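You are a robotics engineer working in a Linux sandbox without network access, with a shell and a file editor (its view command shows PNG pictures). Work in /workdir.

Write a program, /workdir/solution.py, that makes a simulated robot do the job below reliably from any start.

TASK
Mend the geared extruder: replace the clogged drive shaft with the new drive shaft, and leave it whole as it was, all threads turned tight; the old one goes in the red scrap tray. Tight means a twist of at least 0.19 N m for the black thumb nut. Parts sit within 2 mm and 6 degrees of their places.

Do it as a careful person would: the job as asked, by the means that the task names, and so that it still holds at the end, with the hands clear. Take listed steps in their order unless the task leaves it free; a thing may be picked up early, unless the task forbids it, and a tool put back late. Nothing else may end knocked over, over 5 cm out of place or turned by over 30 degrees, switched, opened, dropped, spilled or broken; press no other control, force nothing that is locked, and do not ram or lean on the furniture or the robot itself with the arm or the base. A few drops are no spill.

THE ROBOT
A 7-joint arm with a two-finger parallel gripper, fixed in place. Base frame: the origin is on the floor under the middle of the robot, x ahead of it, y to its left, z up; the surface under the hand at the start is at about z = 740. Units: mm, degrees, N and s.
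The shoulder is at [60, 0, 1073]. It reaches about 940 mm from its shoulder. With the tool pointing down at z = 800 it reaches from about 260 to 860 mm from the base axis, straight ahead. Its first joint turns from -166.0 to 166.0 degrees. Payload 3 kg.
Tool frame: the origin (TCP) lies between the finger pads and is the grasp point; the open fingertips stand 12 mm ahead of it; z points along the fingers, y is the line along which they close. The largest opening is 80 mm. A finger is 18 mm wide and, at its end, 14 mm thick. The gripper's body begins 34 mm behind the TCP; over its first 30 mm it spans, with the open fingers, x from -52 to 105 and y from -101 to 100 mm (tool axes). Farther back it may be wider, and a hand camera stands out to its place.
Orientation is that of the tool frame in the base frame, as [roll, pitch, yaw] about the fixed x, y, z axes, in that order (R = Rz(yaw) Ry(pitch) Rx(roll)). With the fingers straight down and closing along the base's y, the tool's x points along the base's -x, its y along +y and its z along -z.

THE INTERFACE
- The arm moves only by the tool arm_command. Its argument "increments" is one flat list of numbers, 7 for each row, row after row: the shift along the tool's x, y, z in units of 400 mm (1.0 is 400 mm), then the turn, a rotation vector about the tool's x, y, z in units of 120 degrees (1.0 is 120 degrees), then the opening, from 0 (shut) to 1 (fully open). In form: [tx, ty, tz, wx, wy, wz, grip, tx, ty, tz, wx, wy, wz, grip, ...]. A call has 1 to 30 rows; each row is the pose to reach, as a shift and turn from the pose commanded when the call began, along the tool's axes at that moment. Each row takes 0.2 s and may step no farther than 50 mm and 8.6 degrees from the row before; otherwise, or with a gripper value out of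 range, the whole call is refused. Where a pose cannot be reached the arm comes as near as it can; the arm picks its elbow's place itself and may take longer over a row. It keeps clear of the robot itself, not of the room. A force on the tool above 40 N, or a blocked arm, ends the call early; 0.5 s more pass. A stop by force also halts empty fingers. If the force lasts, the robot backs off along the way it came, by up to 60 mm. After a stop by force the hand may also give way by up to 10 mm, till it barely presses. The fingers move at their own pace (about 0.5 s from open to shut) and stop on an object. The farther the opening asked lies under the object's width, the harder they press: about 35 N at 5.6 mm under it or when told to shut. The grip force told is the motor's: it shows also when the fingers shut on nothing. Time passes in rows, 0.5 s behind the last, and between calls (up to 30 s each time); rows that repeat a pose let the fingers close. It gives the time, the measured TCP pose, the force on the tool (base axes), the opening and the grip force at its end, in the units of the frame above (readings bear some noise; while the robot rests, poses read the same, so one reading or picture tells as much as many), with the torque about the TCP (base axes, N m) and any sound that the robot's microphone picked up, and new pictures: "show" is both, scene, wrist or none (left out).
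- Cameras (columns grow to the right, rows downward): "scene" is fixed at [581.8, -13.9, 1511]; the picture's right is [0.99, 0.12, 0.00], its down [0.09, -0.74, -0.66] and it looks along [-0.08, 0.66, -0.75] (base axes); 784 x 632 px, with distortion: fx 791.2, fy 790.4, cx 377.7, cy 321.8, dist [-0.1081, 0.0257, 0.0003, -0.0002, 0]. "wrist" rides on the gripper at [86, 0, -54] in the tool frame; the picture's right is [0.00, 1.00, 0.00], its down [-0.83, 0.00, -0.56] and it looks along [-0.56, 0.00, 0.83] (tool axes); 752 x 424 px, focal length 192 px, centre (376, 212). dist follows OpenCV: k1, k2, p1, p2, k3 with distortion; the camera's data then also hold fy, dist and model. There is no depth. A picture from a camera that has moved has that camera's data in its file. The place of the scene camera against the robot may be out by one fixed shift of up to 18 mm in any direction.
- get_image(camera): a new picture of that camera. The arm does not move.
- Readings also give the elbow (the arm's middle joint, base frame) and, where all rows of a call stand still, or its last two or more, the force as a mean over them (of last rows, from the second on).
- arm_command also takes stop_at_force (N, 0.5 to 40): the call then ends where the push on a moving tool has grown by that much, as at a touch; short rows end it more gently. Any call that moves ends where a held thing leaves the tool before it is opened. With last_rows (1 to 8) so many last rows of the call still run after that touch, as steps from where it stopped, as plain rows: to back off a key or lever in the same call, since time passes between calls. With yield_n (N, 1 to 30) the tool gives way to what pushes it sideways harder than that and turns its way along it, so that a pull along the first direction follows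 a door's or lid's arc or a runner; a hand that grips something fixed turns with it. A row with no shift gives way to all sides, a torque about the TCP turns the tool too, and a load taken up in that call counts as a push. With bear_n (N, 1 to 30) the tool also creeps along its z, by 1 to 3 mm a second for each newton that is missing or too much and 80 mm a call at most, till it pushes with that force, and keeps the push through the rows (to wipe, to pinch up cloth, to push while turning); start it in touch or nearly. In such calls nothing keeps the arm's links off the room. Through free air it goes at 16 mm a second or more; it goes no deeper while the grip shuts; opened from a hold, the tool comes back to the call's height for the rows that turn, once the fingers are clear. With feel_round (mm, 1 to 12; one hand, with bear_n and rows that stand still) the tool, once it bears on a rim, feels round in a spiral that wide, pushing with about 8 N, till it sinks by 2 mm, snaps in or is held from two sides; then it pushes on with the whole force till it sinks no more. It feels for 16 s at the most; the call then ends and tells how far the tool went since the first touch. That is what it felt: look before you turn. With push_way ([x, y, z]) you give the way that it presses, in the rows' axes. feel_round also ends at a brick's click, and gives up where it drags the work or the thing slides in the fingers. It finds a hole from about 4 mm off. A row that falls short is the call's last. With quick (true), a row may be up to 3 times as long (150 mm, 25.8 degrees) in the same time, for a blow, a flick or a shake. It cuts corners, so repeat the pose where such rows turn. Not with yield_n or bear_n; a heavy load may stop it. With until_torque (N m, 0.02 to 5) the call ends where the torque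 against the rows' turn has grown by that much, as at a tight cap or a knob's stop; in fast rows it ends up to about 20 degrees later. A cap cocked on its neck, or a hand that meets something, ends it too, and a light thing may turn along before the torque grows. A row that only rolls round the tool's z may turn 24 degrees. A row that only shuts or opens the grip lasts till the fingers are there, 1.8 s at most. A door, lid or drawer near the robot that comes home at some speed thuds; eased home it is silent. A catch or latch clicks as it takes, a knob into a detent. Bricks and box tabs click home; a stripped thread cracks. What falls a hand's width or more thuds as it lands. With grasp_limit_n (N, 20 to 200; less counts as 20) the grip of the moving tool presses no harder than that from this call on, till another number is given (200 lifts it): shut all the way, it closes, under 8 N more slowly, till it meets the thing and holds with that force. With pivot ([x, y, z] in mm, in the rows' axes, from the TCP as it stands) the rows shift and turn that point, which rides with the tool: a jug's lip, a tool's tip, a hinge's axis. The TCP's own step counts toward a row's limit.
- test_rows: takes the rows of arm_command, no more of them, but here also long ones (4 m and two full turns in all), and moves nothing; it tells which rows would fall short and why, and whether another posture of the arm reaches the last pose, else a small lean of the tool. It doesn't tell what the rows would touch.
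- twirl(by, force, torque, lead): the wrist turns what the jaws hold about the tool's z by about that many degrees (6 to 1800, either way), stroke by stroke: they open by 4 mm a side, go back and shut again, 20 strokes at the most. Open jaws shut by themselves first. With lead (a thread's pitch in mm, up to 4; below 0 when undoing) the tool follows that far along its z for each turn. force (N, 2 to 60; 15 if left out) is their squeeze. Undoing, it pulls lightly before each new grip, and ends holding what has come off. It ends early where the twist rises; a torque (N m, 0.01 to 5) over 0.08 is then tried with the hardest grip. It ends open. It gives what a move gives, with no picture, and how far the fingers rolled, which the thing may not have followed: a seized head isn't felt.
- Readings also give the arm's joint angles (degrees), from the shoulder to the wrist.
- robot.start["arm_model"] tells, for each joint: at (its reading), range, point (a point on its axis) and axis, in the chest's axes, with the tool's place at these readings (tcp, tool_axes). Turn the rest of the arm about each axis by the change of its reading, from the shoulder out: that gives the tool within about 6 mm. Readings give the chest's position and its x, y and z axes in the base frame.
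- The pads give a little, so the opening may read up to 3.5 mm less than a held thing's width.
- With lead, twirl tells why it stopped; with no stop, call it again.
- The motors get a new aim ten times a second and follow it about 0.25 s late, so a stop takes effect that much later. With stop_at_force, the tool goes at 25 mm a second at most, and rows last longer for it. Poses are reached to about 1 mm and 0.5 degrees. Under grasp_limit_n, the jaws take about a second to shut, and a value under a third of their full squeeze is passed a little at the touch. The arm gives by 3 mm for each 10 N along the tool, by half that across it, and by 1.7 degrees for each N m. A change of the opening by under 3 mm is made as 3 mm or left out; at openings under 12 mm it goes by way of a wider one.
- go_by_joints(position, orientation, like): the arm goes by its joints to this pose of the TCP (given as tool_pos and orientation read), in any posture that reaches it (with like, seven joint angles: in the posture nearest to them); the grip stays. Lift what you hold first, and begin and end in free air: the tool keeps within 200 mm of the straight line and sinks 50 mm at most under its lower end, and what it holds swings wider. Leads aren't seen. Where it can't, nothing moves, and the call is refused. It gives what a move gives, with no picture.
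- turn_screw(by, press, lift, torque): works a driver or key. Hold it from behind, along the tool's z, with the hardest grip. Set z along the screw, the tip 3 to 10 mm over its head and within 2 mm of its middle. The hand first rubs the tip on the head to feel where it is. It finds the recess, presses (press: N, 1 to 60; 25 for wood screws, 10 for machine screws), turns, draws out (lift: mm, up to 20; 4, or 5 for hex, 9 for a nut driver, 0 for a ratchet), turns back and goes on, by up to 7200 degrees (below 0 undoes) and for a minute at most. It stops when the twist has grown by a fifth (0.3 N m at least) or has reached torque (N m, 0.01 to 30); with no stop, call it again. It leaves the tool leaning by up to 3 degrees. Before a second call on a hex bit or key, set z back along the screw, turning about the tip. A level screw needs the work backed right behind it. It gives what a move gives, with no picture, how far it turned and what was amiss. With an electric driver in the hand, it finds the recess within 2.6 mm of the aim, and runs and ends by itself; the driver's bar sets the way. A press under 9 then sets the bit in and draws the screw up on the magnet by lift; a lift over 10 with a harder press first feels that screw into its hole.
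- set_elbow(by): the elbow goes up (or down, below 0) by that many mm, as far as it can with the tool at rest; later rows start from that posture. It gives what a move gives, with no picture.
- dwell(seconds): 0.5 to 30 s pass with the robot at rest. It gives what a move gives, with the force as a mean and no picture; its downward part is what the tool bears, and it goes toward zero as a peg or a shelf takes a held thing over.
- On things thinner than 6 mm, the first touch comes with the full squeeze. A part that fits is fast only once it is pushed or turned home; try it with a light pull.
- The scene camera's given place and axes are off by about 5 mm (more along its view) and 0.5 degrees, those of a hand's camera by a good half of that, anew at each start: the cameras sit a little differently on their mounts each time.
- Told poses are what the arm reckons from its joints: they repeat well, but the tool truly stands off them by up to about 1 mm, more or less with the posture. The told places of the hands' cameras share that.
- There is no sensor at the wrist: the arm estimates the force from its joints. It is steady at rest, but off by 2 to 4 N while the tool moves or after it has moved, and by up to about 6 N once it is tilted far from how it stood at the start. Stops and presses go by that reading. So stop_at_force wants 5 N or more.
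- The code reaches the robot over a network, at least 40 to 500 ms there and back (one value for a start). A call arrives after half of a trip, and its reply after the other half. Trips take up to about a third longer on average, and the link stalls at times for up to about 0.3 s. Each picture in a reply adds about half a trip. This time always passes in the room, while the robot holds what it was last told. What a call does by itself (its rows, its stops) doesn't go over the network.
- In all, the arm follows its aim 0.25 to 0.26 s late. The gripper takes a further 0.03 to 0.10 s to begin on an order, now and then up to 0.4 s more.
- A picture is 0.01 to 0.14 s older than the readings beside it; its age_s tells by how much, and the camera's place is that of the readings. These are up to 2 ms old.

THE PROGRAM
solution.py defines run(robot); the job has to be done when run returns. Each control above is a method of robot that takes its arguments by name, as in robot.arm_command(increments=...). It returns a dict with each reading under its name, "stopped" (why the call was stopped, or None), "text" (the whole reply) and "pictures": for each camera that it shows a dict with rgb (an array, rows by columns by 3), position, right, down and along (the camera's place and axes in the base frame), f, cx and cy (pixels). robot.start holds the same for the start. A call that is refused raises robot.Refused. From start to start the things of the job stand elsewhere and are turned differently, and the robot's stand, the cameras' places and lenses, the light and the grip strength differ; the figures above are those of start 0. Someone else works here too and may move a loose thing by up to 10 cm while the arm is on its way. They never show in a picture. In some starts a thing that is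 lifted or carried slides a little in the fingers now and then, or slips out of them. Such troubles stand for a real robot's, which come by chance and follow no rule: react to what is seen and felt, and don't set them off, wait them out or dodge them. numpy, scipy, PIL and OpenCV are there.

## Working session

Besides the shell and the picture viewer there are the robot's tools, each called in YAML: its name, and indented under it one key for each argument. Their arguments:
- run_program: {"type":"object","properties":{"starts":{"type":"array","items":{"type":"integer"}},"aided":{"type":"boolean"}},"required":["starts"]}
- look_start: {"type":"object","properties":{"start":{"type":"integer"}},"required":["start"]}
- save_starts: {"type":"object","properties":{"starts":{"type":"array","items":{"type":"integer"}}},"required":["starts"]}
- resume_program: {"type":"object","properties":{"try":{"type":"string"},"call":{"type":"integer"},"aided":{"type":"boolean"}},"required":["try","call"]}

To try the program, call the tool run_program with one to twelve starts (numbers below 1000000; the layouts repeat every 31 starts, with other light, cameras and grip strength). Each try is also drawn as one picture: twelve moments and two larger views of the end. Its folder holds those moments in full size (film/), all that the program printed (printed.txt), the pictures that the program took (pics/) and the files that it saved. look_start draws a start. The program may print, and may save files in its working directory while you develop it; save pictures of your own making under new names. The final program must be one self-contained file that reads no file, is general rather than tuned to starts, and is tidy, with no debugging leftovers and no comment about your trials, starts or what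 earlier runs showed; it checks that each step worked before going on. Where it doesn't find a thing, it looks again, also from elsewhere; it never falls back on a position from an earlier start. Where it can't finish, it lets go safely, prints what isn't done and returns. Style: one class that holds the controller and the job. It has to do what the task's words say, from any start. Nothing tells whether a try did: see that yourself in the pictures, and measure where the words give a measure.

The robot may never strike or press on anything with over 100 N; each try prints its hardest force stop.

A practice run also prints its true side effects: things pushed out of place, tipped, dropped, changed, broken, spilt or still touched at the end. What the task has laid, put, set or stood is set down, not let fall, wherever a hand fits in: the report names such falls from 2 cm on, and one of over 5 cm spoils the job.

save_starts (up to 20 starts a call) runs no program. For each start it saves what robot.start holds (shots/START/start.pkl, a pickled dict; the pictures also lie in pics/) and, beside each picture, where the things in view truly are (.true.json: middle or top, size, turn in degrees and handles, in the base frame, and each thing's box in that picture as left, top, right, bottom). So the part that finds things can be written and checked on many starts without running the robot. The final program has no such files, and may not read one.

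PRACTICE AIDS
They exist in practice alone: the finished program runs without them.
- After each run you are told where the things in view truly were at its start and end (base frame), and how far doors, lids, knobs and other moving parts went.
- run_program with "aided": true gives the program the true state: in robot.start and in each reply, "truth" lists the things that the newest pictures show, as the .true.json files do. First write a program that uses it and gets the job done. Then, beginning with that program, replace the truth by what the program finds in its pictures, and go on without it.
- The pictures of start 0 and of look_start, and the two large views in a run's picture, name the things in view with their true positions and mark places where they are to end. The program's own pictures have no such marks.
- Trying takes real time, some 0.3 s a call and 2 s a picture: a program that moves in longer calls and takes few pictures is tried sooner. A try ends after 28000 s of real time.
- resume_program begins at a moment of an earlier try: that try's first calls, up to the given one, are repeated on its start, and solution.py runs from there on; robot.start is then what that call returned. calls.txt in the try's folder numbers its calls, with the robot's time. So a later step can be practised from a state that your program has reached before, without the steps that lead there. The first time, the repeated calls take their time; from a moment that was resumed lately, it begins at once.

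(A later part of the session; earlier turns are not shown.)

```bash
cd /workdir; cat src/a_*.py src/b_*.py
```

```text
"""Replace the clogged drive shaft of the geared extruder.

Lengths are in mm and angles in degrees. Poses are 4 x 4 matrices in the base frame. The
extruder's own frame lies on the table under the drive shaft, with x toward the hot end and
y toward the motor. Each loose part's frame lies in the middle of its underside.
"""
from contextlib import suppress
from dataclasses import dataclass
from functools import cache
from itertools import dropwhile, product
from types import SimpleNamespace

import cv2
import numpy as np
from numpy.linalg import inv, norm
from scipy.optimize import least_squares
from scipy.spatial.transform import Rotation
from scipy.stats import gmean

LIGHT, YELLOW, GREEN, RED, PINK, ANY = range(6)
UP = np.array([0.0, 0.0, 1.0])
DOWN = np.diag([-1.0, 1.0, -1.0, 1.0])
TABLE_HEIGHT = 740.0
TIGHT_TWIST = 0.35
HOVER = 36.0
SPARE_OPENING = 14.0


# ---------------------------------------------------------------- poses

def shift(x=0.0, y=0.0, z=0.0):
    pose = np.eye(4)
    pose[:3, 3] = x, y, z
    return pose


def turn(x=0.0, y=0.0, z=0.0):
    """The pose that turns by this rotation vector."""
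    pose = np.eye(4)
    pose[:3, :3] = Rotation.from_rotvec([x, y, z], degrees=True).as_matrix()
    return pose


def apply(pose, points):
    return np.asarray(points, float) @ pose[:3, :3].T + pose[:3, 3]


def rotvec(pose):
    return Rotation.from_matrix(pose[:3, :3]).as_rotvec(degrees=True)


def bearing(vector):
    return np.degrees(np.arctan2(vector[1], vector[0]))


def wrap(angle, period=360.0):
    return (angle + period / 2) % period - period / 2


def lean(pose):
    """How far the pose's z axis leans from straight up."""
    return np.degrees(np.arccos(np.clip(pose[2, 2], -1, 1)))


def grid(xs, ys, zs=(0,)):
    return np.array(list(product(xs, ys, zs)), float)


# ---------------------------------------------------------------- shapes

def circle(radius, x=0.0, y=0.0, corners=20, start=0.0):
    angles = np.radians(start + np.arange(corners) * 360 / corners)
    return np.c_[x + radius * np.cos(angles), y + radius * np.sin(angles)]


def box(x0, x1, y0, y1, radius=0.0):
    """A rectangle's outline, anticlockwise, with rounded corners."""
    middles = [(x1 - radius, y1 - radius), (x0 + radius, y1 - radius),
               (x0 + radius, y0 + radius), (x1 - radius, y0 + radius)]
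    if not radius:
        return np.array(middles, float)
    return np.vstack([circle(radius, x, y, 12, 90 * i)[:4] for i, (x, y) in enumerate(middles)])


def cogs(count, root, tip, profile, start=0.0):
    """A toothed outline. The profile gives a tooth's corners as (part of a pitch, at the tip)."""
    corners = [(start + (i + at) * 360 / count, tip if out else root)
               for i in range(count) for at, out in profile]
    return np.vstack([circle(radius, corners=1, start=angle) for angle, radius in corners])


def sides(outline, spacing):
    """Points along an outline at z = 0, with the way it runs and its outward normal there."""
    rows = []
    for a, b in zip(outline, np.roll(outline, -1, 0)):
        count = max(1, round(norm(b - a) / spacing))
        x, y = (b - a) / norm(b - a)
        rows += [[*(a + (b - a) * (i + 0.5) / count), 0, x, y, 0, y, -x, 0] for i in range(count)]
    return np.array(rows)


def shape(edges=(), solids=(), skin=(), spots=()):
    """What is known of a thing's form.

    edges: rows of point, tangent, the normals of the two faces that meet there, colour channel,
        contrast (+1: more of the colour inside, -1: less, 0: either), whether it is a marking,
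        and the size of the detail that it belongs to
    solids: convex bodies, each as rows of outward normal and offset
    skin: points on the surface
    spots: rows of a point, the way it faces (zero: all ways), a colour channel (LIGHT stands
        for black) and whether that colour shows there
    """
    return SimpleNamespace(edges=np.reshape(edges, (-1, 16)), solids=list(solids),
                           skin=np.reshape(skin, (-1, 3)), spots=np.reshape(spots, (-1, 8)))


def edge_rows(points, tangents, first, second, *labels):
    columns = [np.broadcast_to(v, points.shape) for v in (points, tangents, first, second)]
    return np.hstack(columns + [np.tile(labels, (len(points), 1))])


def marking(outline, z, channel, contrast, facing=1, detail=np.inf):
    """An outline on a flat face that looks up (facing 1) or down (-1)."""
    at, way, out = np.split(sides(outline, 5), 3, axis=1)
    return shape(edge_rows(at + z * UP, way, facing * UP, out, channel, contrast, 1, detail))


def prism(outline, z0, z1, channel=None, contrast=0, spacing=6.0):
    """A convex body. With a channel, its silhouette is looked for in pictures."""
    at, way, out = np.split(sides(outline, spacing), 3, axis=1)
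    normals = sides(outline, np.inf)[:, 6:]
    corners = np.c_[outline, np.zeros(len(outline))]
    planes = np.vstack([np.c_[normals, np.sum(normals * corners, 1)], [*UP, z1], [*-UP, -z0]])
    count = max(1, round((z1 - z0) / min(spacing, 4)))
    rim, middle = np.vstack([at, corners]), corners.mean(0)
    skin = [rim + z * UP for z in np.linspace(z0, z1, count // 3 + 2)]
    skin += [middle + (at[::2] - middle) * part + z1 * UP for part in (0.2, 0.6)]
    edges = []
    if channel is not None:
        edges = [edge_rows(at + z * UP, way, side * UP, out, channel, contrast, 0, np.inf)
                 for z, side in ((z0, -1), (z1, 1))]
        edges += [edge_rows(corners + z * UP, UP, np.roll(normals, 1, 0), normals,
                            channel, contrast, 0, np.inf)
                  for z in z0 + (np.arange(count) + 0.5) * (z1 - z0) / count]
    return shape(np.vstack(edges) if edges else (), [planes], np.vstack(skin))


def spots(channel, points, facing=0.0, shows=True):
    ways = np.broadcast_to(facing, np.shape(points))
    return shape(spots=[[*point, *way, channel, shows] for point, way in zip(points, ways)])


def ring(radius, z, count):
    return np.c_[circle(radius, corners=count), np.full(count, z)]


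def join(*shapes):
    return shape(np.vstack([s.edges for s in shapes]), [body for s in shapes for body in s.solids],
                 np.vstack([s.skin for s in shapes]), np.vstack([s.spots for s in shapes]))


def placed(thing, pose):
    """The shape as it stands at a pose."""
    rotation = pose[:3, :3]
    edges, colours = thing.edges.copy(), thing.spots.copy()
    edges[:, :12] = (edges[:, :12].reshape(-1, 3) @ rotation.T).reshape(-1, 12)
    edges[:, :3] += pose[:3, 3]
    colours[:, :6] = np.c_[apply(pose, colours[:, :3]), colours[:, 3:6] @ rotation.T]
    solids = [np.c_[body[:, :3] @ rotation.T, body[:, 3] + body[:, :3] @ rotation.T @ pose[:3, 3]]
              for body in thing.solids]
    return shape(edges, solids, apply(pose, thing.skin), colours)


def hidden(points, eye, solids):
    """Which points a solid hides from the eye."""
    planes, firsts = np.vstack(solids), np.cumsum([0] + [len(body) for body in solids[:-1]])
    rate = planes[:, :3] @ (points - eye).T
    reach = (planes[:, 3] - 0.3 - planes[:, :3] @ eye)[:, None] / np.where(rate, rate, 1e-9)
    enters = np.maximum.reduceat(np.where(rate < 0, reach, 0), firsts)
    leaves = np.minimum.reduceat(np.where(rate < 0, 1, reach), firsts)
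    return (enters < leaves).any(0)


def gaps(points, solids):
    """About how far each point lies outside the nearest solid."""
    planes, firsts = np.vstack(solids), np.cumsum([0] + [len(body) for body in solids[:-1]])
    return np.maximum.reduceat(planes[:, :3] @ points.T - planes[:, 3:], firsts).min(0)


def gap(first, second):
    """About how far two shapes are apart."""
    return min(gaps(first.skin, second.solids).min(), gaps(second.skin, first.solids).min())


def lowest(thing, pose):
    return apply(pose, thing.skin)[:, 2].min()


# ---------------------------------------------------------------- the things of the job

GEAR = join(
    prism(circle(30), 0, 11.4),
    prism(circle(11), 11.4, 25, LIGHT),
    marking(circle(11), 25, LIGHT, 0),
    marking(circle(3.8, corners=12), 0, ANY, 0, facing=-1),
    *[marking(cogs(39, 28.3, 31.9, [(-0.33, 0), (-0.11, 1), (0.11, 1), (0.33, 0)], 90),
              z, LIGHT, 1, facing, detail=2.3) for z, facing in ((11.4, 1), (0, -1))],
    *[marking(circle(5.86, x, y, 14), z, LIGHT, -1, facing)
      for x, y in circle(19.35, 0, 0, 6, 30) for z, facing in ((11.4, 1), (0, -1))])

NUT = join(
    shape(prism(cogs(12, 12.3, 13.5, [(-0.41, 0), (-0.08, 1), (0.08, 1), (0.41, 0)]),
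                4.9, 14.7, LIGHT, -1, spacing=10).edges),
    prism(circle(12.7), 4.9, 14.7),
    prism(circle(8), 0, 4.9),
    marking(circle(4.95, corners=16), 14.7, YELLOW, 1),
    marking(circle(8, corners=16), 0, ANY, 0, facing=-1),
    marking(circle(2.7, corners=12), 0, ANY, 0, facing=-1),
    spots(LIGHT, ring(8.5, 12, 6)))

COVER = join(
    prism(box(-76, 76, -15.9, 15.9, 9), 0.8, 9.4, GREEN, 1),
    *[marking(circle(radius), 10, GREEN, contrast, detail=2)
      for radius, contrast in ((10.65, -1), (9.05, 1), (5.55, -1))],
    *[marking(circle(3.6, x, corners=12), 10, GREEN, -1, detail=5) for x in (-61.5, 61.5)],
    spots(GREEN, grid((-45, -20, 20, 45), (-6, 6), [8])))


def shaft_form(*rim):
    return join(prism(circle(3.95, corners=12), 0, 9.9, ANY, spacing=3),
                prism(circle(8.9, corners=24), 9.9, 27.8, *rim, spacing=3),
                prism(circle(3.9, corners=24), 27.8, 69, ANY, spacing=3),
                spots(YELLOW, [*grid([0], [0], (45, 55, 65)), *ring(18, 19, 4)], shows=False))


# The new shaft's hob is brass all over; the old one's wears a band of pink clog.
NEW_SHAFT = join(shaft_form(YELLOW, 1), spots(YELLOW, grid((-4, 4), (-4, 4), (13, 25))))
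OLD_SHAFT = join(shaft_form(ANY), spots(YELLOW, ring(6.5, 27.8, 6), UP),
                 spots(PINK, ring(8.9, 19, 12), ring(1, 0, 12)))

TRAY = join(
    shape(prism(box(-39, 39, -58.5, 58.5, 6), 0, 27, RED, 1).edges),
    prism(box(-39, 39, -58.5, 58.5), 0, 3),
    *[prism(box(x, x + 3, -58.5, 58.5), 0, 27) for x in (-39, 36)],
    *[prism(box(-39, 39, y, y + 3), 0, 27) for y in (-58.5, 55.5)],
    spots(RED, grid((-25, 25), (-45, 0, 45), (15,))))

# Base plate, block, idler, motor, pinion, hot end, and the two pillars with their studs.
BODY = join(
    prism(box(-84.5, 84.5, -44.3, 69.4), 0, 7.4, LIGHT, -1, spacing=10),
    prism(box(-76, 76, -34, 16), 7, 25),
    prism(circle(11, 0, -22, 8), 25, 38),
    prism(box(-21, 21, 19, 61), 7, 55),
    prism(circle(9.5, 0, 40.5, 8), 55, 76),
    prism(box(76, 126, -12, 12), 0, 45),
    prism(box(-106, -76, -10, 10), 0, 8),
    *[prism(box(x, x + 26, -25, 16), 25, 46) for x in (-76, 50)],
    *[prism(circle(3, x, corners=6), 46, 67) for x in (-61.5, 61.5)])

WHOLE = join(BODY, placed(GEAR, shift(z=56)), placed(COVER, shift(z=46)),
             *[placed(NUT, shift(x, 0, 56)) for x in (-61.5, 61.5)],
             shape(solids=placed(OLD_SHAFT, shift(z=16)).solids))
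WHOLE.spots = spots(GREEN, grid((-43, 43), (-8, 8), (54,))).spots

# The instruction card leans back behind the motor. The hand keeps in front of its whole plane.
CARD = placed(shape(marking(box(-210, 210, 0, 282), 0, LIGHT, 1).edges,
                    prism(box(-600, 600, 0, 300), -200, 0, spacing=600).solids), turn(x=70))

# Where loose things may lie, in the extruder's frame.
BENCH = (-300, 262, -315, 220)


@cache
def fingers(opening, margin=0.0):
    """The fingers and the gripper's body in the tool frame, with a margin round them."""
    half, side = opening / 2, margin / 2
    return join(prism(box(-32 - margin, 32 + margin, -101 - margin, 101 + margin), -110, margin - 34),
                *[prism(box(-9 - side, 9 + side, *sorted((way * half, way * (half + thick + side)))),
                        z0, z1)
                  for way in (-1, 1) for thick, z0, z1 in ((15, -4, 12), (25, -34, -4))])


@cache
def hand(opening, margin):
    """The fingers, the body, the camera and the wrist."""
    return join(fingers(opening, margin),
                prism(box(-52 - margin, 105 + margin, -24 - margin, 24 + margin), -110, margin - 45),
                prism(circle(55 + margin, corners=8), -260, -110, spacing=25))


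def grips(width, x, heights, yaws, tilts=(0,), backs=(0,), cost=0):
    """Ways to grip a part: their cost, the tool's pose in the part's frame and the part's width."""
    return [(cost + 4 * heights.index(z) + abs(tilt) + back,
             turn(z=yaw) @ shift(x, 0, z) @ DOWN @ turn(y=tilt) @ shift(z=-back), width)
            for z, yaw, tilt, back in product(heights, yaws, tilts, backs)]


def tumbles(tilts, step, yaws=(0,), least=0.01):
    """Attitudes that lean by these tilts, to all sides in steps of about so many degrees."""
    return [turn(z=way) @ turn(y=tilt) @ turn(z=yaw) for tilt, yaw in product(tilts, yaws)
            for way in np.arange(0, 360, step / max(np.sin(np.radians(tilt)), least))]


@dataclass(eq=False)
class Thing:
    """A loose thing."""
    name: str
    form: SimpleNamespace
    period: int = 0                 # the turn about its z after which it is the same; 0 if round
    clarity: float = 0.65           # the score that it usually gets in a picture
    seat: np.ndarray = None         # its place in the extruder's frame
    berth: tuple = (0, -150)        # where it is best set aside, so that none is carried over another
    perches: tuple = (0,)           # the heights at which it can rest on or over its seat
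    rests: tuple = ()               # how else than upright it can lie on the table
    tumbles: tuple = ()             # how it can lie after a fall
    holds: tuple = ()               # how it can be gripped
    pose: np.ndarray = None         # where it was last seen
    lost: bool = False              # whether it has to be looked for
    mishaps: int = 0                # how often a step with it went wrong
    home: bool = False              # whether it is fitted and checked


def make_gear():
    around = range(0, 360, 15)
    return Thing("big gear", GEAR, 120, seat=shift(z=56), berth=(0, -205), perches=(0, 19),
                 tumbles=tumbles((1, 15, 30, 150, 165, 179), 15, (0, 15, 30, 45)),
                 holds=grips(22, 0, (25,), around, (0, 15, -15))
                 + grips(63, 0, (5,), around, (127, 140, 153), (0, 4)))


def make_nut(side, x):
    around = range(0, 360, 15)
    return Thing(f"{side} thumb nut", NUT, 30, clarity=0.55, seat=shift(x, 0, 56), berth=(2.4 * x, -110),
                 perches=(0, 6),
                 tumbles=tumbles((1, 30, 60, 90, 120, 150, 179), 30),
                 holds=grips(27, 0, (14, 17), around)
                 + grips(27, 0, (10,), around, (20, -20, 40, -40, 63, 76, 90, -76, 115), (4, 8))
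                 + grips(27, 0, (-1.5,), around, (153, 160, 170)))


def make_cover():
    holds = [hold for cost, x in ((0, 36), (20, -36), (30, 58), (30, -58), (40, 10))
             for hold in grips(32, x, (13,), (0, 180), (0, 15, -15), (0, 2, 4), cost)]
    return Thing("bearing cover", COVER, 180, seat=shift(z=46), berth=(0, -105),
                 tumbles=tumbles((1, 7, 14, 21), 6, least=1) + tumbles((15, 30), 6, (90,), least=1),
                 holds=[(cost + 2 * abs(roll), shift(z=5) @ turn(x=roll) @ shift(z=-5) @ pose, width)
                        for cost, pose, width in holds for roll in (0, 12, -12, 24, -24)])


def make_shaft(kind, form):
    around, across = range(0, 360, 15), (45, 63, 76, 90, 104, 120)
    return Thing(f"{kind} drive shaft", form, clarity=0.45, seat=shift(z=16),
                 rests=[shift(-26, 0, 9) @ turn(y=90)], tumbles=tumbles(range(1, 142, 10), 10),
                 holds=grips(7.5, 0, (56, 61, 48), around, (0, 8, -8, 16, -16, 24, -24))
                 + grips(7.5, 0, (56, 64, 47, 38), around, across, (0, 4, 8))
                 + grips(7.5, 0, (56, 64, 47, 38), around, np.negative(across), (0, 4, 8), 50)
                 + grips(18, 0, (19,), around, (*across, *np.negative(across)), (0, 4, 8), 70))


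class ExtruderMender:
    """The controller and the job.

    An InterruptedError is a mishap after which a step is tried again; a RuntimeError ends the job.
    """

    def __init__(self, robot):
        self.robot = robot
        self.shoulder = np.add(robot.start["chest position"], robot.start["arm_model"]["point"][0])
        self.mount = np.zeros(6)
        self.frame = self.held = self.grip = self.width = None
        self.failed_grips, self.crowding = [], []
        self.jaws = 80.0
        self.note(robot.start)
        self.aim = self.tool

        self.gear, self.cover = make_gear(), make_cover()
        self.nuts = [make_nut("left", -61.5), make_nut("right", 61.5)]
        self.old, self.new = make_shaft("clogged", OLD_SHAFT), make_shaft("new", NEW_SHAFT)
        self.tray, self.card = Thing("scrap tray", TRAY, 180, perches=()), Thing("card", CARD)
        self.stack = [self.new, self.cover, *self.nuts, self.gear]
        self.things = [*self.stack, self.old, self.tray, self.card]
```

```bash
cd /workdir; cat src/c_*.py src/d_*.py
```

```text
    # ------------------------------------------------------------ pictures

    def view(self, picture, tool=None):
        """A picture with its camera, split into brightness and four colour channels."""
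        told = np.eye(4)
        told[:3] = np.transpose([picture[key] for key in ("right", "down", "along", "position")])
        rgb = cv2.GaussianBlur(picture["rgb"].astype(np.float32), (0, 0), 0.6)
        logs = np.log(rgb + 8)
        sample = logs[::4, ::4].reshape(-1, 3)
        logs -= np.median(sample - sample.mean(1, keepdims=True), 0) + np.median(sample)
        r, g, b = cv2.split(logs)
        colours = cv2.merge([logs.max(2),
                             np.clip(np.minimum(r, g) - b - np.maximum(g - r, 0), 0.1, 0.7),
                             np.clip(g - np.maximum(r, b), 0.05, 0.5),
                             np.clip(r - np.maximum(g, b), 0.35, 1.0),
                             np.clip(np.minimum(r, b) - g, 0.08, 0.3)])
        return SimpleNamespace(
            told=told, tool=tool, rgb=rgb, colours=colours, slopes={}, dist=picture.get("dist"),
            focus=np.array([picture["f"], picture.get("fy", picture["f"])]),
            centre=np.array([picture["cx"], picture["cy"]]) - 0.5,
            size=np.array(rgb.shape[1::-1]),
            blocks=[] if tool is None else placed(fingers(round(self.opening)), tool).solids)

    def look(self, camera="wrist"):
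        picture = self.robot.get_image(camera=camera)["pictures"][camera]
        return self.view(picture, self.tool if camera == "wrist" else None)

    def camera(self, view, mount=None):
        """The camera's pose. The wrist camera's is corrected by how it really sits on the hand."""
        if view.tool is None:
            return view.told
        mount = self.mount if mount is None else mount
        return shift(*view.tool[:3, :3] @ mount[:3]) @ view.told @ turn(*mount[3:])

    def project(self, view, points, mount=None):
        camera = self.camera(view, mount)
        local = (points - camera[:3, 3]) @ camera[:3, :3]
        xy = local[..., :2] / np.maximum(local[..., 2:], 1)
        if view.dist is not None:
            square = np.minimum((xy * xy).sum(-1, keepdims=True), 1)
            xy = xy * (1 + view.dist[0] * square + view.dist[1] * square ** 2)
        return xy * view.focus + view.centre

    def outline(self, form, pose, view, others, finest):
        """The edges that should show, without detail of under so many pixels.

        Gives their points, outward normals in the picture, channels and contrasts.
        """
        thing, eye = placed(form, pose), self.camera(view)[:3, 3]
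        edges = thing.edges
        rays, at = eye - edges[:, :3], self.project(view, edges[:, :3])
        first, second = ((rays * edges[:, i:i + 3]).sum(1) > 0 for i in (6, 9))
        edges = edges[np.where(edges[:, 14] > 0, first, first != second)
                      & (edges[:, 15] * view.focus[0] > finest * norm(rays, axis=1))
                      & ((at > 2) & (at < view.size - 3)).all(1)]
        edges = edges[~hidden(edges[:, :3], eye, [*thing.solids, *view.blocks, *others])]
        points = edges[:, :3]
        outward = edges[:, 9:12] + edges[:, 6:9] * (1 - edges[:, 14:15])
        along, out = (self.project(view, points + 0.1 * way) - self.project(view, points)
                      for way in (edges[:, 3:6], outward))
        normals = along[:, ::-1] * [1, -1] / np.maximum(norm(along, axis=1, keepdims=True), 1e-9)
        normals *= np.sign((normals * out).sum(1, keepdims=True))
        return points, normals, edges[:, 12].astype(int), edges[:, 13]

    @staticmethod
    def pixels(view, at):
        """The row and column indices of these places in a picture."""
        return [np.clip(at[..., i] + 0.5, 0, view.size[i] - 1).astype(int) for i in (1, 0)]

    def agreement(self, view, at, normals, channels, contrasts, blur):
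        """How well the picture's edges at these places lie as expected, from 0 to 1."""
        if blur not in view.slopes:
            smooth = cv2.GaussianBlur(view.colours, (0, 0), blur)
            slope = np.stack([np.gradient(smooth, axis=1), np.gradient(smooth, axis=0)], -1)
            steepest = norm(slope, axis=-1).argmax(-1)[..., None, None]
            slope = np.concatenate([slope, np.take_along_axis(slope, steepest, 2)], 2)
            slope /= np.sqrt((slope ** 2).sum(-1, keepdims=True) + (0.04 / (blur + 0.5)) ** 2)
            slope[[0, -1]] = slope[:, [0, -1]] = 0
            view.slopes[blur] = slope
        rise = np.einsum("...i,...i", view.slopes[blur][(*self.pixels(view, at), channels)], normals)
        return np.square(rise * rise) * (rise * contrasts <= 0)

    def tinted(self, form, pose, offsets, views, share=0.3):
        """For each shift of a pose, whether two pictures (or the only one) have its colour there."""
        if not len(form.spots):
            return np.ones(len(offsets), bool)
        points, ways = apply(pose, form.spots[:, :3]), form.spots[:, 3:6] @ pose[:3, :3].T
        channels, wanted = form.spots[:, 6].astype(int), form.spots[:, 7] > 0
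        least, votes = np.array([-0.3, 0.2, 0.12, 0.5, 0.13])[channels], 0
        for view in views:
            at = self.project(view, points + offsets[:, None])
            shows = (view.colours[(*self.pixels(view, at), channels)] > least) != (channels == LIGHT)
            shows &= ((at > 0) & (at < view.size)).all(-1)
            rays = self.camera(view)[:3, 3] - points.mean(0) - offsets
            due = wanted & (rays @ ways.T >= 0.6 * np.outer(norm(rays, axis=1), norm(ways, axis=1)))
            votes += ((shows & due).sum(1) > share * due.sum(1)) & ((shows & ~wanted).sum(1) < 3)
        return votes >= min(2, len(views))

    def search(self, form, poses, offsets, views, others, blur):
        """Try each pose at each shift. Gives the best of every 40 mm tile, best first."""
        tiles = np.unique(np.rint(offsets / 40), axis=0, return_inverse=True)[1].ravel()
        found = []
        for pose in poses:
            likely = self.tinted(form, pose, offsets, views)
            for tile in np.unique(tiles[likely]):
                group = offsets[likely & (tiles == tile)]
                middle, worth = group.mean(0), 0
                for view in views:
                    edges = self.outline(form, shift(*middle) @ pose, view, others, 6 * blur)
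                    points, *looks = (column[::len(column) // 120 + 1] for column in edges)
                    at = self.project(view, points + (group - middle)[:, None])
                    worth += self.agreement(view, at, *looks, blur).sum(1) / (len(points) + 10)
                found.append((worth.max(), shift(*group[worth.argmax()]) @ pose))
        return [pose for _, pose in sorted(found, key=lambda item: -item[0])]

    def matches(self, form, pose, view, others, reach):
        """Pair the expected edge points with the picture's edges within so many pixels.

        Gives the points in the thing's frame, their normals, where they are seen, weights and channels.
        """
        points, normals, *looks = self.outline(form, pose, view, others, 1.4 * reach)
        if not len(points):
            return points, normals, normals, np.zeros(0), looks[0]
        steps = np.arange(-reach - 1, reach + 1.01, 0.5)
        expected = self.project(view, points)
        at = expected + steps[:, None, None] * normals
        profile = cv2.remap(view.rgb, at.astype(np.float32), None, cv2.INTER_CUBIC,
                            borderMode=cv2.BORDER_REPLICATE)
        rise = norm(profile[2:] - profile[:-2], axis=2)
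        agree = self.agreement(view, at[2:-2], normals, *looks, 0.7)
        agree *= (rise[1:-1] >= rise[2:]) & (rise[1:-1] > rise[:-2]) & (agree > 0.15)
        best = (agree * np.sqrt(rise[1:-1]) * np.exp(-0.5 * (steps[2:-2, None] / reach) ** 2)).argmax(0)
        each = np.arange(len(points))
        a, b, c = (rise[best + i, each] for i in range(3))
        off = steps[best + 2] + np.clip(0.25 * (a - c) / np.minimum(a - 2 * b + c, -1e-6), -0.5, 0.5)
        seen = expected + off[:, None] * normals
        return apply(inv(pose), points), normals, seen, agree[best, each], looks[0]

    def fit(self, form, pose, views, others, slack, axes=None, reaches=(4, 2.5, 1.5)):
        """Bring a thing's edges onto those in the pictures. Gives a score from 0 to 1 and the pose.

        slack: how far the pose may be off along and about the axes (six values), and optionally
            how far the wrist camera's mount may be (six more), which is then corrected too
        """
        axes = shift(*pose[:3, 3]) if axes is None else axes
        slack, start, mount = np.r_[slack, np.zeros(12 - len(slack))], pose, self.mount

        def unpack(guess):
            change = np.zeros(12)
            change[slack > 0] = guess * slack[slack > 0]
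            moved = axes @ shift(*change[:3]) @ turn(*change[3:6]) @ inv(axes) @ start
            return moved, mount + change[6:]

        def misses(guess):
            moved, fitted = unpack(guess)
            return np.concatenate([((self.project(view, apply(moved, points), fitted) - seen) * normals).sum(1)
                                   for view, (points, normals, seen, *_) in zip(views, pairs)])

        def cost(guess):
            scaled = weights * misses(guess) / (reach / 4)
            return np.r_[reach / 4 * np.sign(scaled) * np.sqrt(np.log1p(scaled ** 2)), 0.7 * guess]

        guess = np.zeros(np.count_nonzero(slack))
        for reach in reaches:
            pairs = [self.matches(form, pose, view, others, reach) for view in views]
            weights, channels = (np.concatenate([pair[i] for pair in pairs]) for i in (3, 4))
            guess = least_squares(cost, guess, max_nfev=15).x
            pose, self.mount = unpack(guess)
        counts = np.bincount(channels, minlength=1)
        scores = np.bincount(channels, weights * np.exp(-misses(guess) ** 2), 1) / (counts + 5)
        return (gmean(scores[counts > 4] + 0.01) if counts.max() > 20 else 0.0), pose

    # ------------------------------------------------------------ moving

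    def note(self, reply):
        """Keep the readings of a reply, and notice when the held part is gone."""
        self.tool = shift(*reply["tool_pos"])
        self.tool[:3, :3] = Rotation.from_euler("xyz", reply["orientation"], degrees=True).as_matrix()
        self.opening, self.stopped = reply["opening"], reply["stopped"] or ""
        self.last_joint = reply["joint angles"][-1]
        if self.held:
            part = self.held
            part.pose = self.tool @ inv(self.grip)
            if "left the tool" in self.stopped or self.opening < self.width / 3:
                self.held, part.lost = None, True
                raise InterruptedError(f"the {part.name} slipped out of the fingers")

    def order(self, control, aim=None, **arguments):
        """Call a control. The next rows start from its aim, or from where it ended short of that."""
        reply = getattr(self.robot, control)(**arguments)
        try:
            self.note(reply)
        finally:
            reached = aim is not None and not self.stopped and "out of reach" not in reply["text"]
            self.aim = aim if reached else self.tool
        return reply

    def rows(self, poses):
        steps = [inv(self.aim) @ pose for pose in poses]
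        return [float(value) for step in steps
                for value in (*step[:3, 3] / 400, *rotvec(step) / 120, self.jaws / 80)]

    def azimuth(self, pose):
        return bearing(pose[:3, 3] - self.shoulder)

    def roll(self, pose):
        """About how the arm's last joint stands with the tool at this pose."""
        return wrap(self.azimuth(pose) - bearing(pose[:2, 1]) + 135) - 45

    def stretch(self, pose):
        """How long the arm is with the tool at this pose. It can't be over 807 mm."""
        wrist = pose[:3, 3] - 210 * pose[:3, 2] - self.shoulder
        along = wrist @ pose[:3, 2]
        return np.hypot(along, norm(wrist - along * pose[:3, 2]) - 88) + 88

    def path(self, start, goal, step):
        """Poses along the straight line, kept in reach and turning as the last joint allows."""
        roll = self.last_joint + wrap(self.roll(start) - self.last_joint)
        swing = wrap(self.azimuth(goal) - self.azimuth(start)) - self.roll(goal) + roll
        swing = wrap(swing) if abs(wrap(swing)) < 20 else swing
        tilt = rotvec(inv(start) @ turn(z=-swing) @ goal)
        line = goal[:3, 3] - start[:3, 3]
        count = int(max(norm(line) / step, (abs(swing) + norm(tilt)) / 7.5)) + 1
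        poses = []
        for share in np.arange(1, count + 1) / count:
            pose = turn(z=swing * share) @ start @ turn(*tilt * share)
            pose[:3, 3] = start[:3, 3] + line * share
            pose[:3, 3] -= max(0, self.stretch(pose) - 800) * turn(z=self.azimuth(pose))[:3, 0]
            poses.append(pose)
        return poses

    def follow(self, goal, step, **options):
        """Go straight toward a pose until it is reached or the arm stops short of it."""
        poses = self.path(self.aim, goal, step)
        for first in range(0, len(poses), 22):
            rows = poses[first:first + 22]
            self.order("arm_command", rows[-1], increments=self.rows(rows + rows[-1:]), **options)
            if self.aim is not rows[-1]:
                return

    def move(self, goal):
        """Go straight to a pose through free air."""
        if np.allclose(goal, self.aim, atol=1e-3):
            return
        self.follow(goal, 25 if self.held else 40)
        if self.stopped or norm(self.tool[:3, 3] - goal[:3, 3]) > 4:
            raise InterruptedError(self.stopped or "the arm fell short of a pose")

    def lower(self, goal, force=7):
        """Go down gently as far as a pose or a touch. Gives how far above the pose it ended."""
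        self.follow(goal, 3, stop_at_force=force)
        return self.tool[2, 3] - goal[2, 3]

    def rise(self, height):
        self.move(shift(z=height) @ self.aim)

    def set_jaws(self, opening):
        self.jaws = opening
        self.order("arm_command", self.aim, increments=self.rows([self.aim] * 3))

    def release(self):
        """Open the fingers and lift them off."""
        self.held = None
        self.set_jaws(self.width + SPARE_OPENING)
        self.rise(HOVER)

    # ------------------------------------------------------------ planning

    def surroundings(self, without=None):
        """The extruder and the loose things whose places are known, but for the held one."""
        return join(placed(BODY, self.frame),
                    *[placed(thing.form, thing.pose) for thing in self.things
                      if thing.pose is not None and not thing.lost and thing not in (without, self.held)])

    def is_free(self, tool, others, opening, margin, room=0.0):
        """Whether the hand keeps a margin to everything, and the held part this much room."""
        mine = hand(round(opening), margin)
        if lowest(mine, tool) < self.frame[2, 3] or gap(placed(mine, tool), others) < 0:
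            return False
        return not (self.held and room) or gap(placed(self.held.form, tool @ inv(self.grip)), others) > room

    def in_reach(self, tool):
        """Whether the wrist is neither too far out nor too near, nor turned to the end."""
        return 290 < self.stretch(tool) < 798 and -196 < self.roll(tool) < 105

    def joints_allow(self, tool):
        """For a pose that leans much, ask the robot whether its joints go that far."""
        if lean(tool @ DOWN) < 20:
            return True
        poses = self.path(self.aim, tool, 40)
        rows = self.rows(poses[::-1][::len(poses) // 30 + 1][::-1])
        return "every row is in reach" in self.robot.test_rows(increments=rows)["text"]

    def choose(self, options, target=None, room=0.0):
        """The best of some options (cost, tool pose, opening) that is in reach and has room."""
        others, ranked, refused = self.surroundings(target), [], set()
        for index, (cost, pose, _) in enumerate(options):
            if self.in_reach(pose):
                roll = self.roll(pose)
                cost += lean(pose @ DOWN) / 2 + abs(roll) / 15 + abs(roll - self.last_joint) / 20
                ranked += [(cost + 50 / (margin + 0.5), margin, index) for margin in (10, 5, 2, 0)]
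        for _, margin, index in sorted(ranked):
            _, pose, opening = options[index]
            attitude = tuple(np.rint(rotvec(pose @ DOWN) / 5))
            if attitude not in refused and self.is_free(pose, others, opening, margin, room):
                if self.joints_allow(pose):
                    return pose, opening
                refused.add(attitude)
        raise InterruptedError("no pose of the hand is both in reach and clear")

    def clear_height(self, poses, others):
        """By how much these poses have to be raised to pass over everything."""
        sway = 0.1 * norm(self.held.form.skin - self.grip[:3, 3], axis=1).max() if self.held else 0
        height = 0
        for pose in poses:
            while height < 200 and not self.is_free(shift(z=height) @ pose, others,
                                                    self.opening, 5, 5 + sway):
                height += 5
        return height

    def travel(self, goal):
        """Go up, across and down to a pose, no higher than is needed."""
        level = max(self.aim[2, 3], goal[2, 3])
        start, end = (shift(z=level - pose[2, 3]) @ pose for pose in (self.aim, goal))
        over = shift(z=self.clear_height([start] + self.path(start, end, 12), self.surroundings()))
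        for pose in (over @ start, over @ end, goal):
            self.move(pose)

    def upright(self, x, y, z, yaw=0):
        """The tool pointing down at a place in the extruder's frame, its camera to the front."""
        return self.frame @ shift(x, y, z) @ turn(z=90 + yaw) @ DOWN

    def outward(self, azimuth, radius, height):
        """The tool pointing down at a place round the shoulder, its camera to the robot."""
        return shift(*self.shoulder[:2]) @ turn(z=azimuth) @ shift(radius, 0, height) @ DOWN

    def swing(self, goal, like):
        """Go to a pose by the joints, in a posture like this one. False if that is refused."""
        try:
            self.order("go_by_joints", position=goal[:3, 3].tolist(), like=[float(q) for q in like],
                       orientation=Rotation.from_matrix(goal[:3, :3]).as_euler("xyz", True).tolist())
        except self.robot.Refused:
            return False
        return True

    def unhook(self):
        """Get the forearm out from behind the stand's mast: swing back, fold, turn and unfold."""
        behind = (self.azimuth(self.tool) + more for more in (20, 35, 50, 65))
        if not any(self.swing(self.outward(azimuth, 400, 1100),
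                              [min(azimuth, 160), -30, max(azimuth - 160, 0), 140, 0, 65, 0])
                   for azimuth in behind):
            raise RuntimeError("the arm can't leave its posture")
        fold = [(400, 1100), (380, 1250), (300, 1350), (200, 1380), (130, 1380), (90, 1380)]
        stops = [(170, *fold[0])] + [(180, *place) for place in fold]
        stops += [(azimuth, *fold[-1]) for azimuth in range(160, 79, -20)]
        for stop in stops + [(80, 200, 1380), (80, 300, 1300), (80, 400, 1100)]:
            self.follow(self.outward(*stop), 40)

    def swing_to(self, goal):
        """Go to a pose high over the table and take the ordinary posture, elbow up."""
        like = [self.azimuth(goal), 0, 0, 110, 0, 70, 0]
        if not self.swing(goal, like):
            self.unhook()
            if not self.swing(goal, like):
                raise RuntimeError("the arm can't get to the extruder")
```

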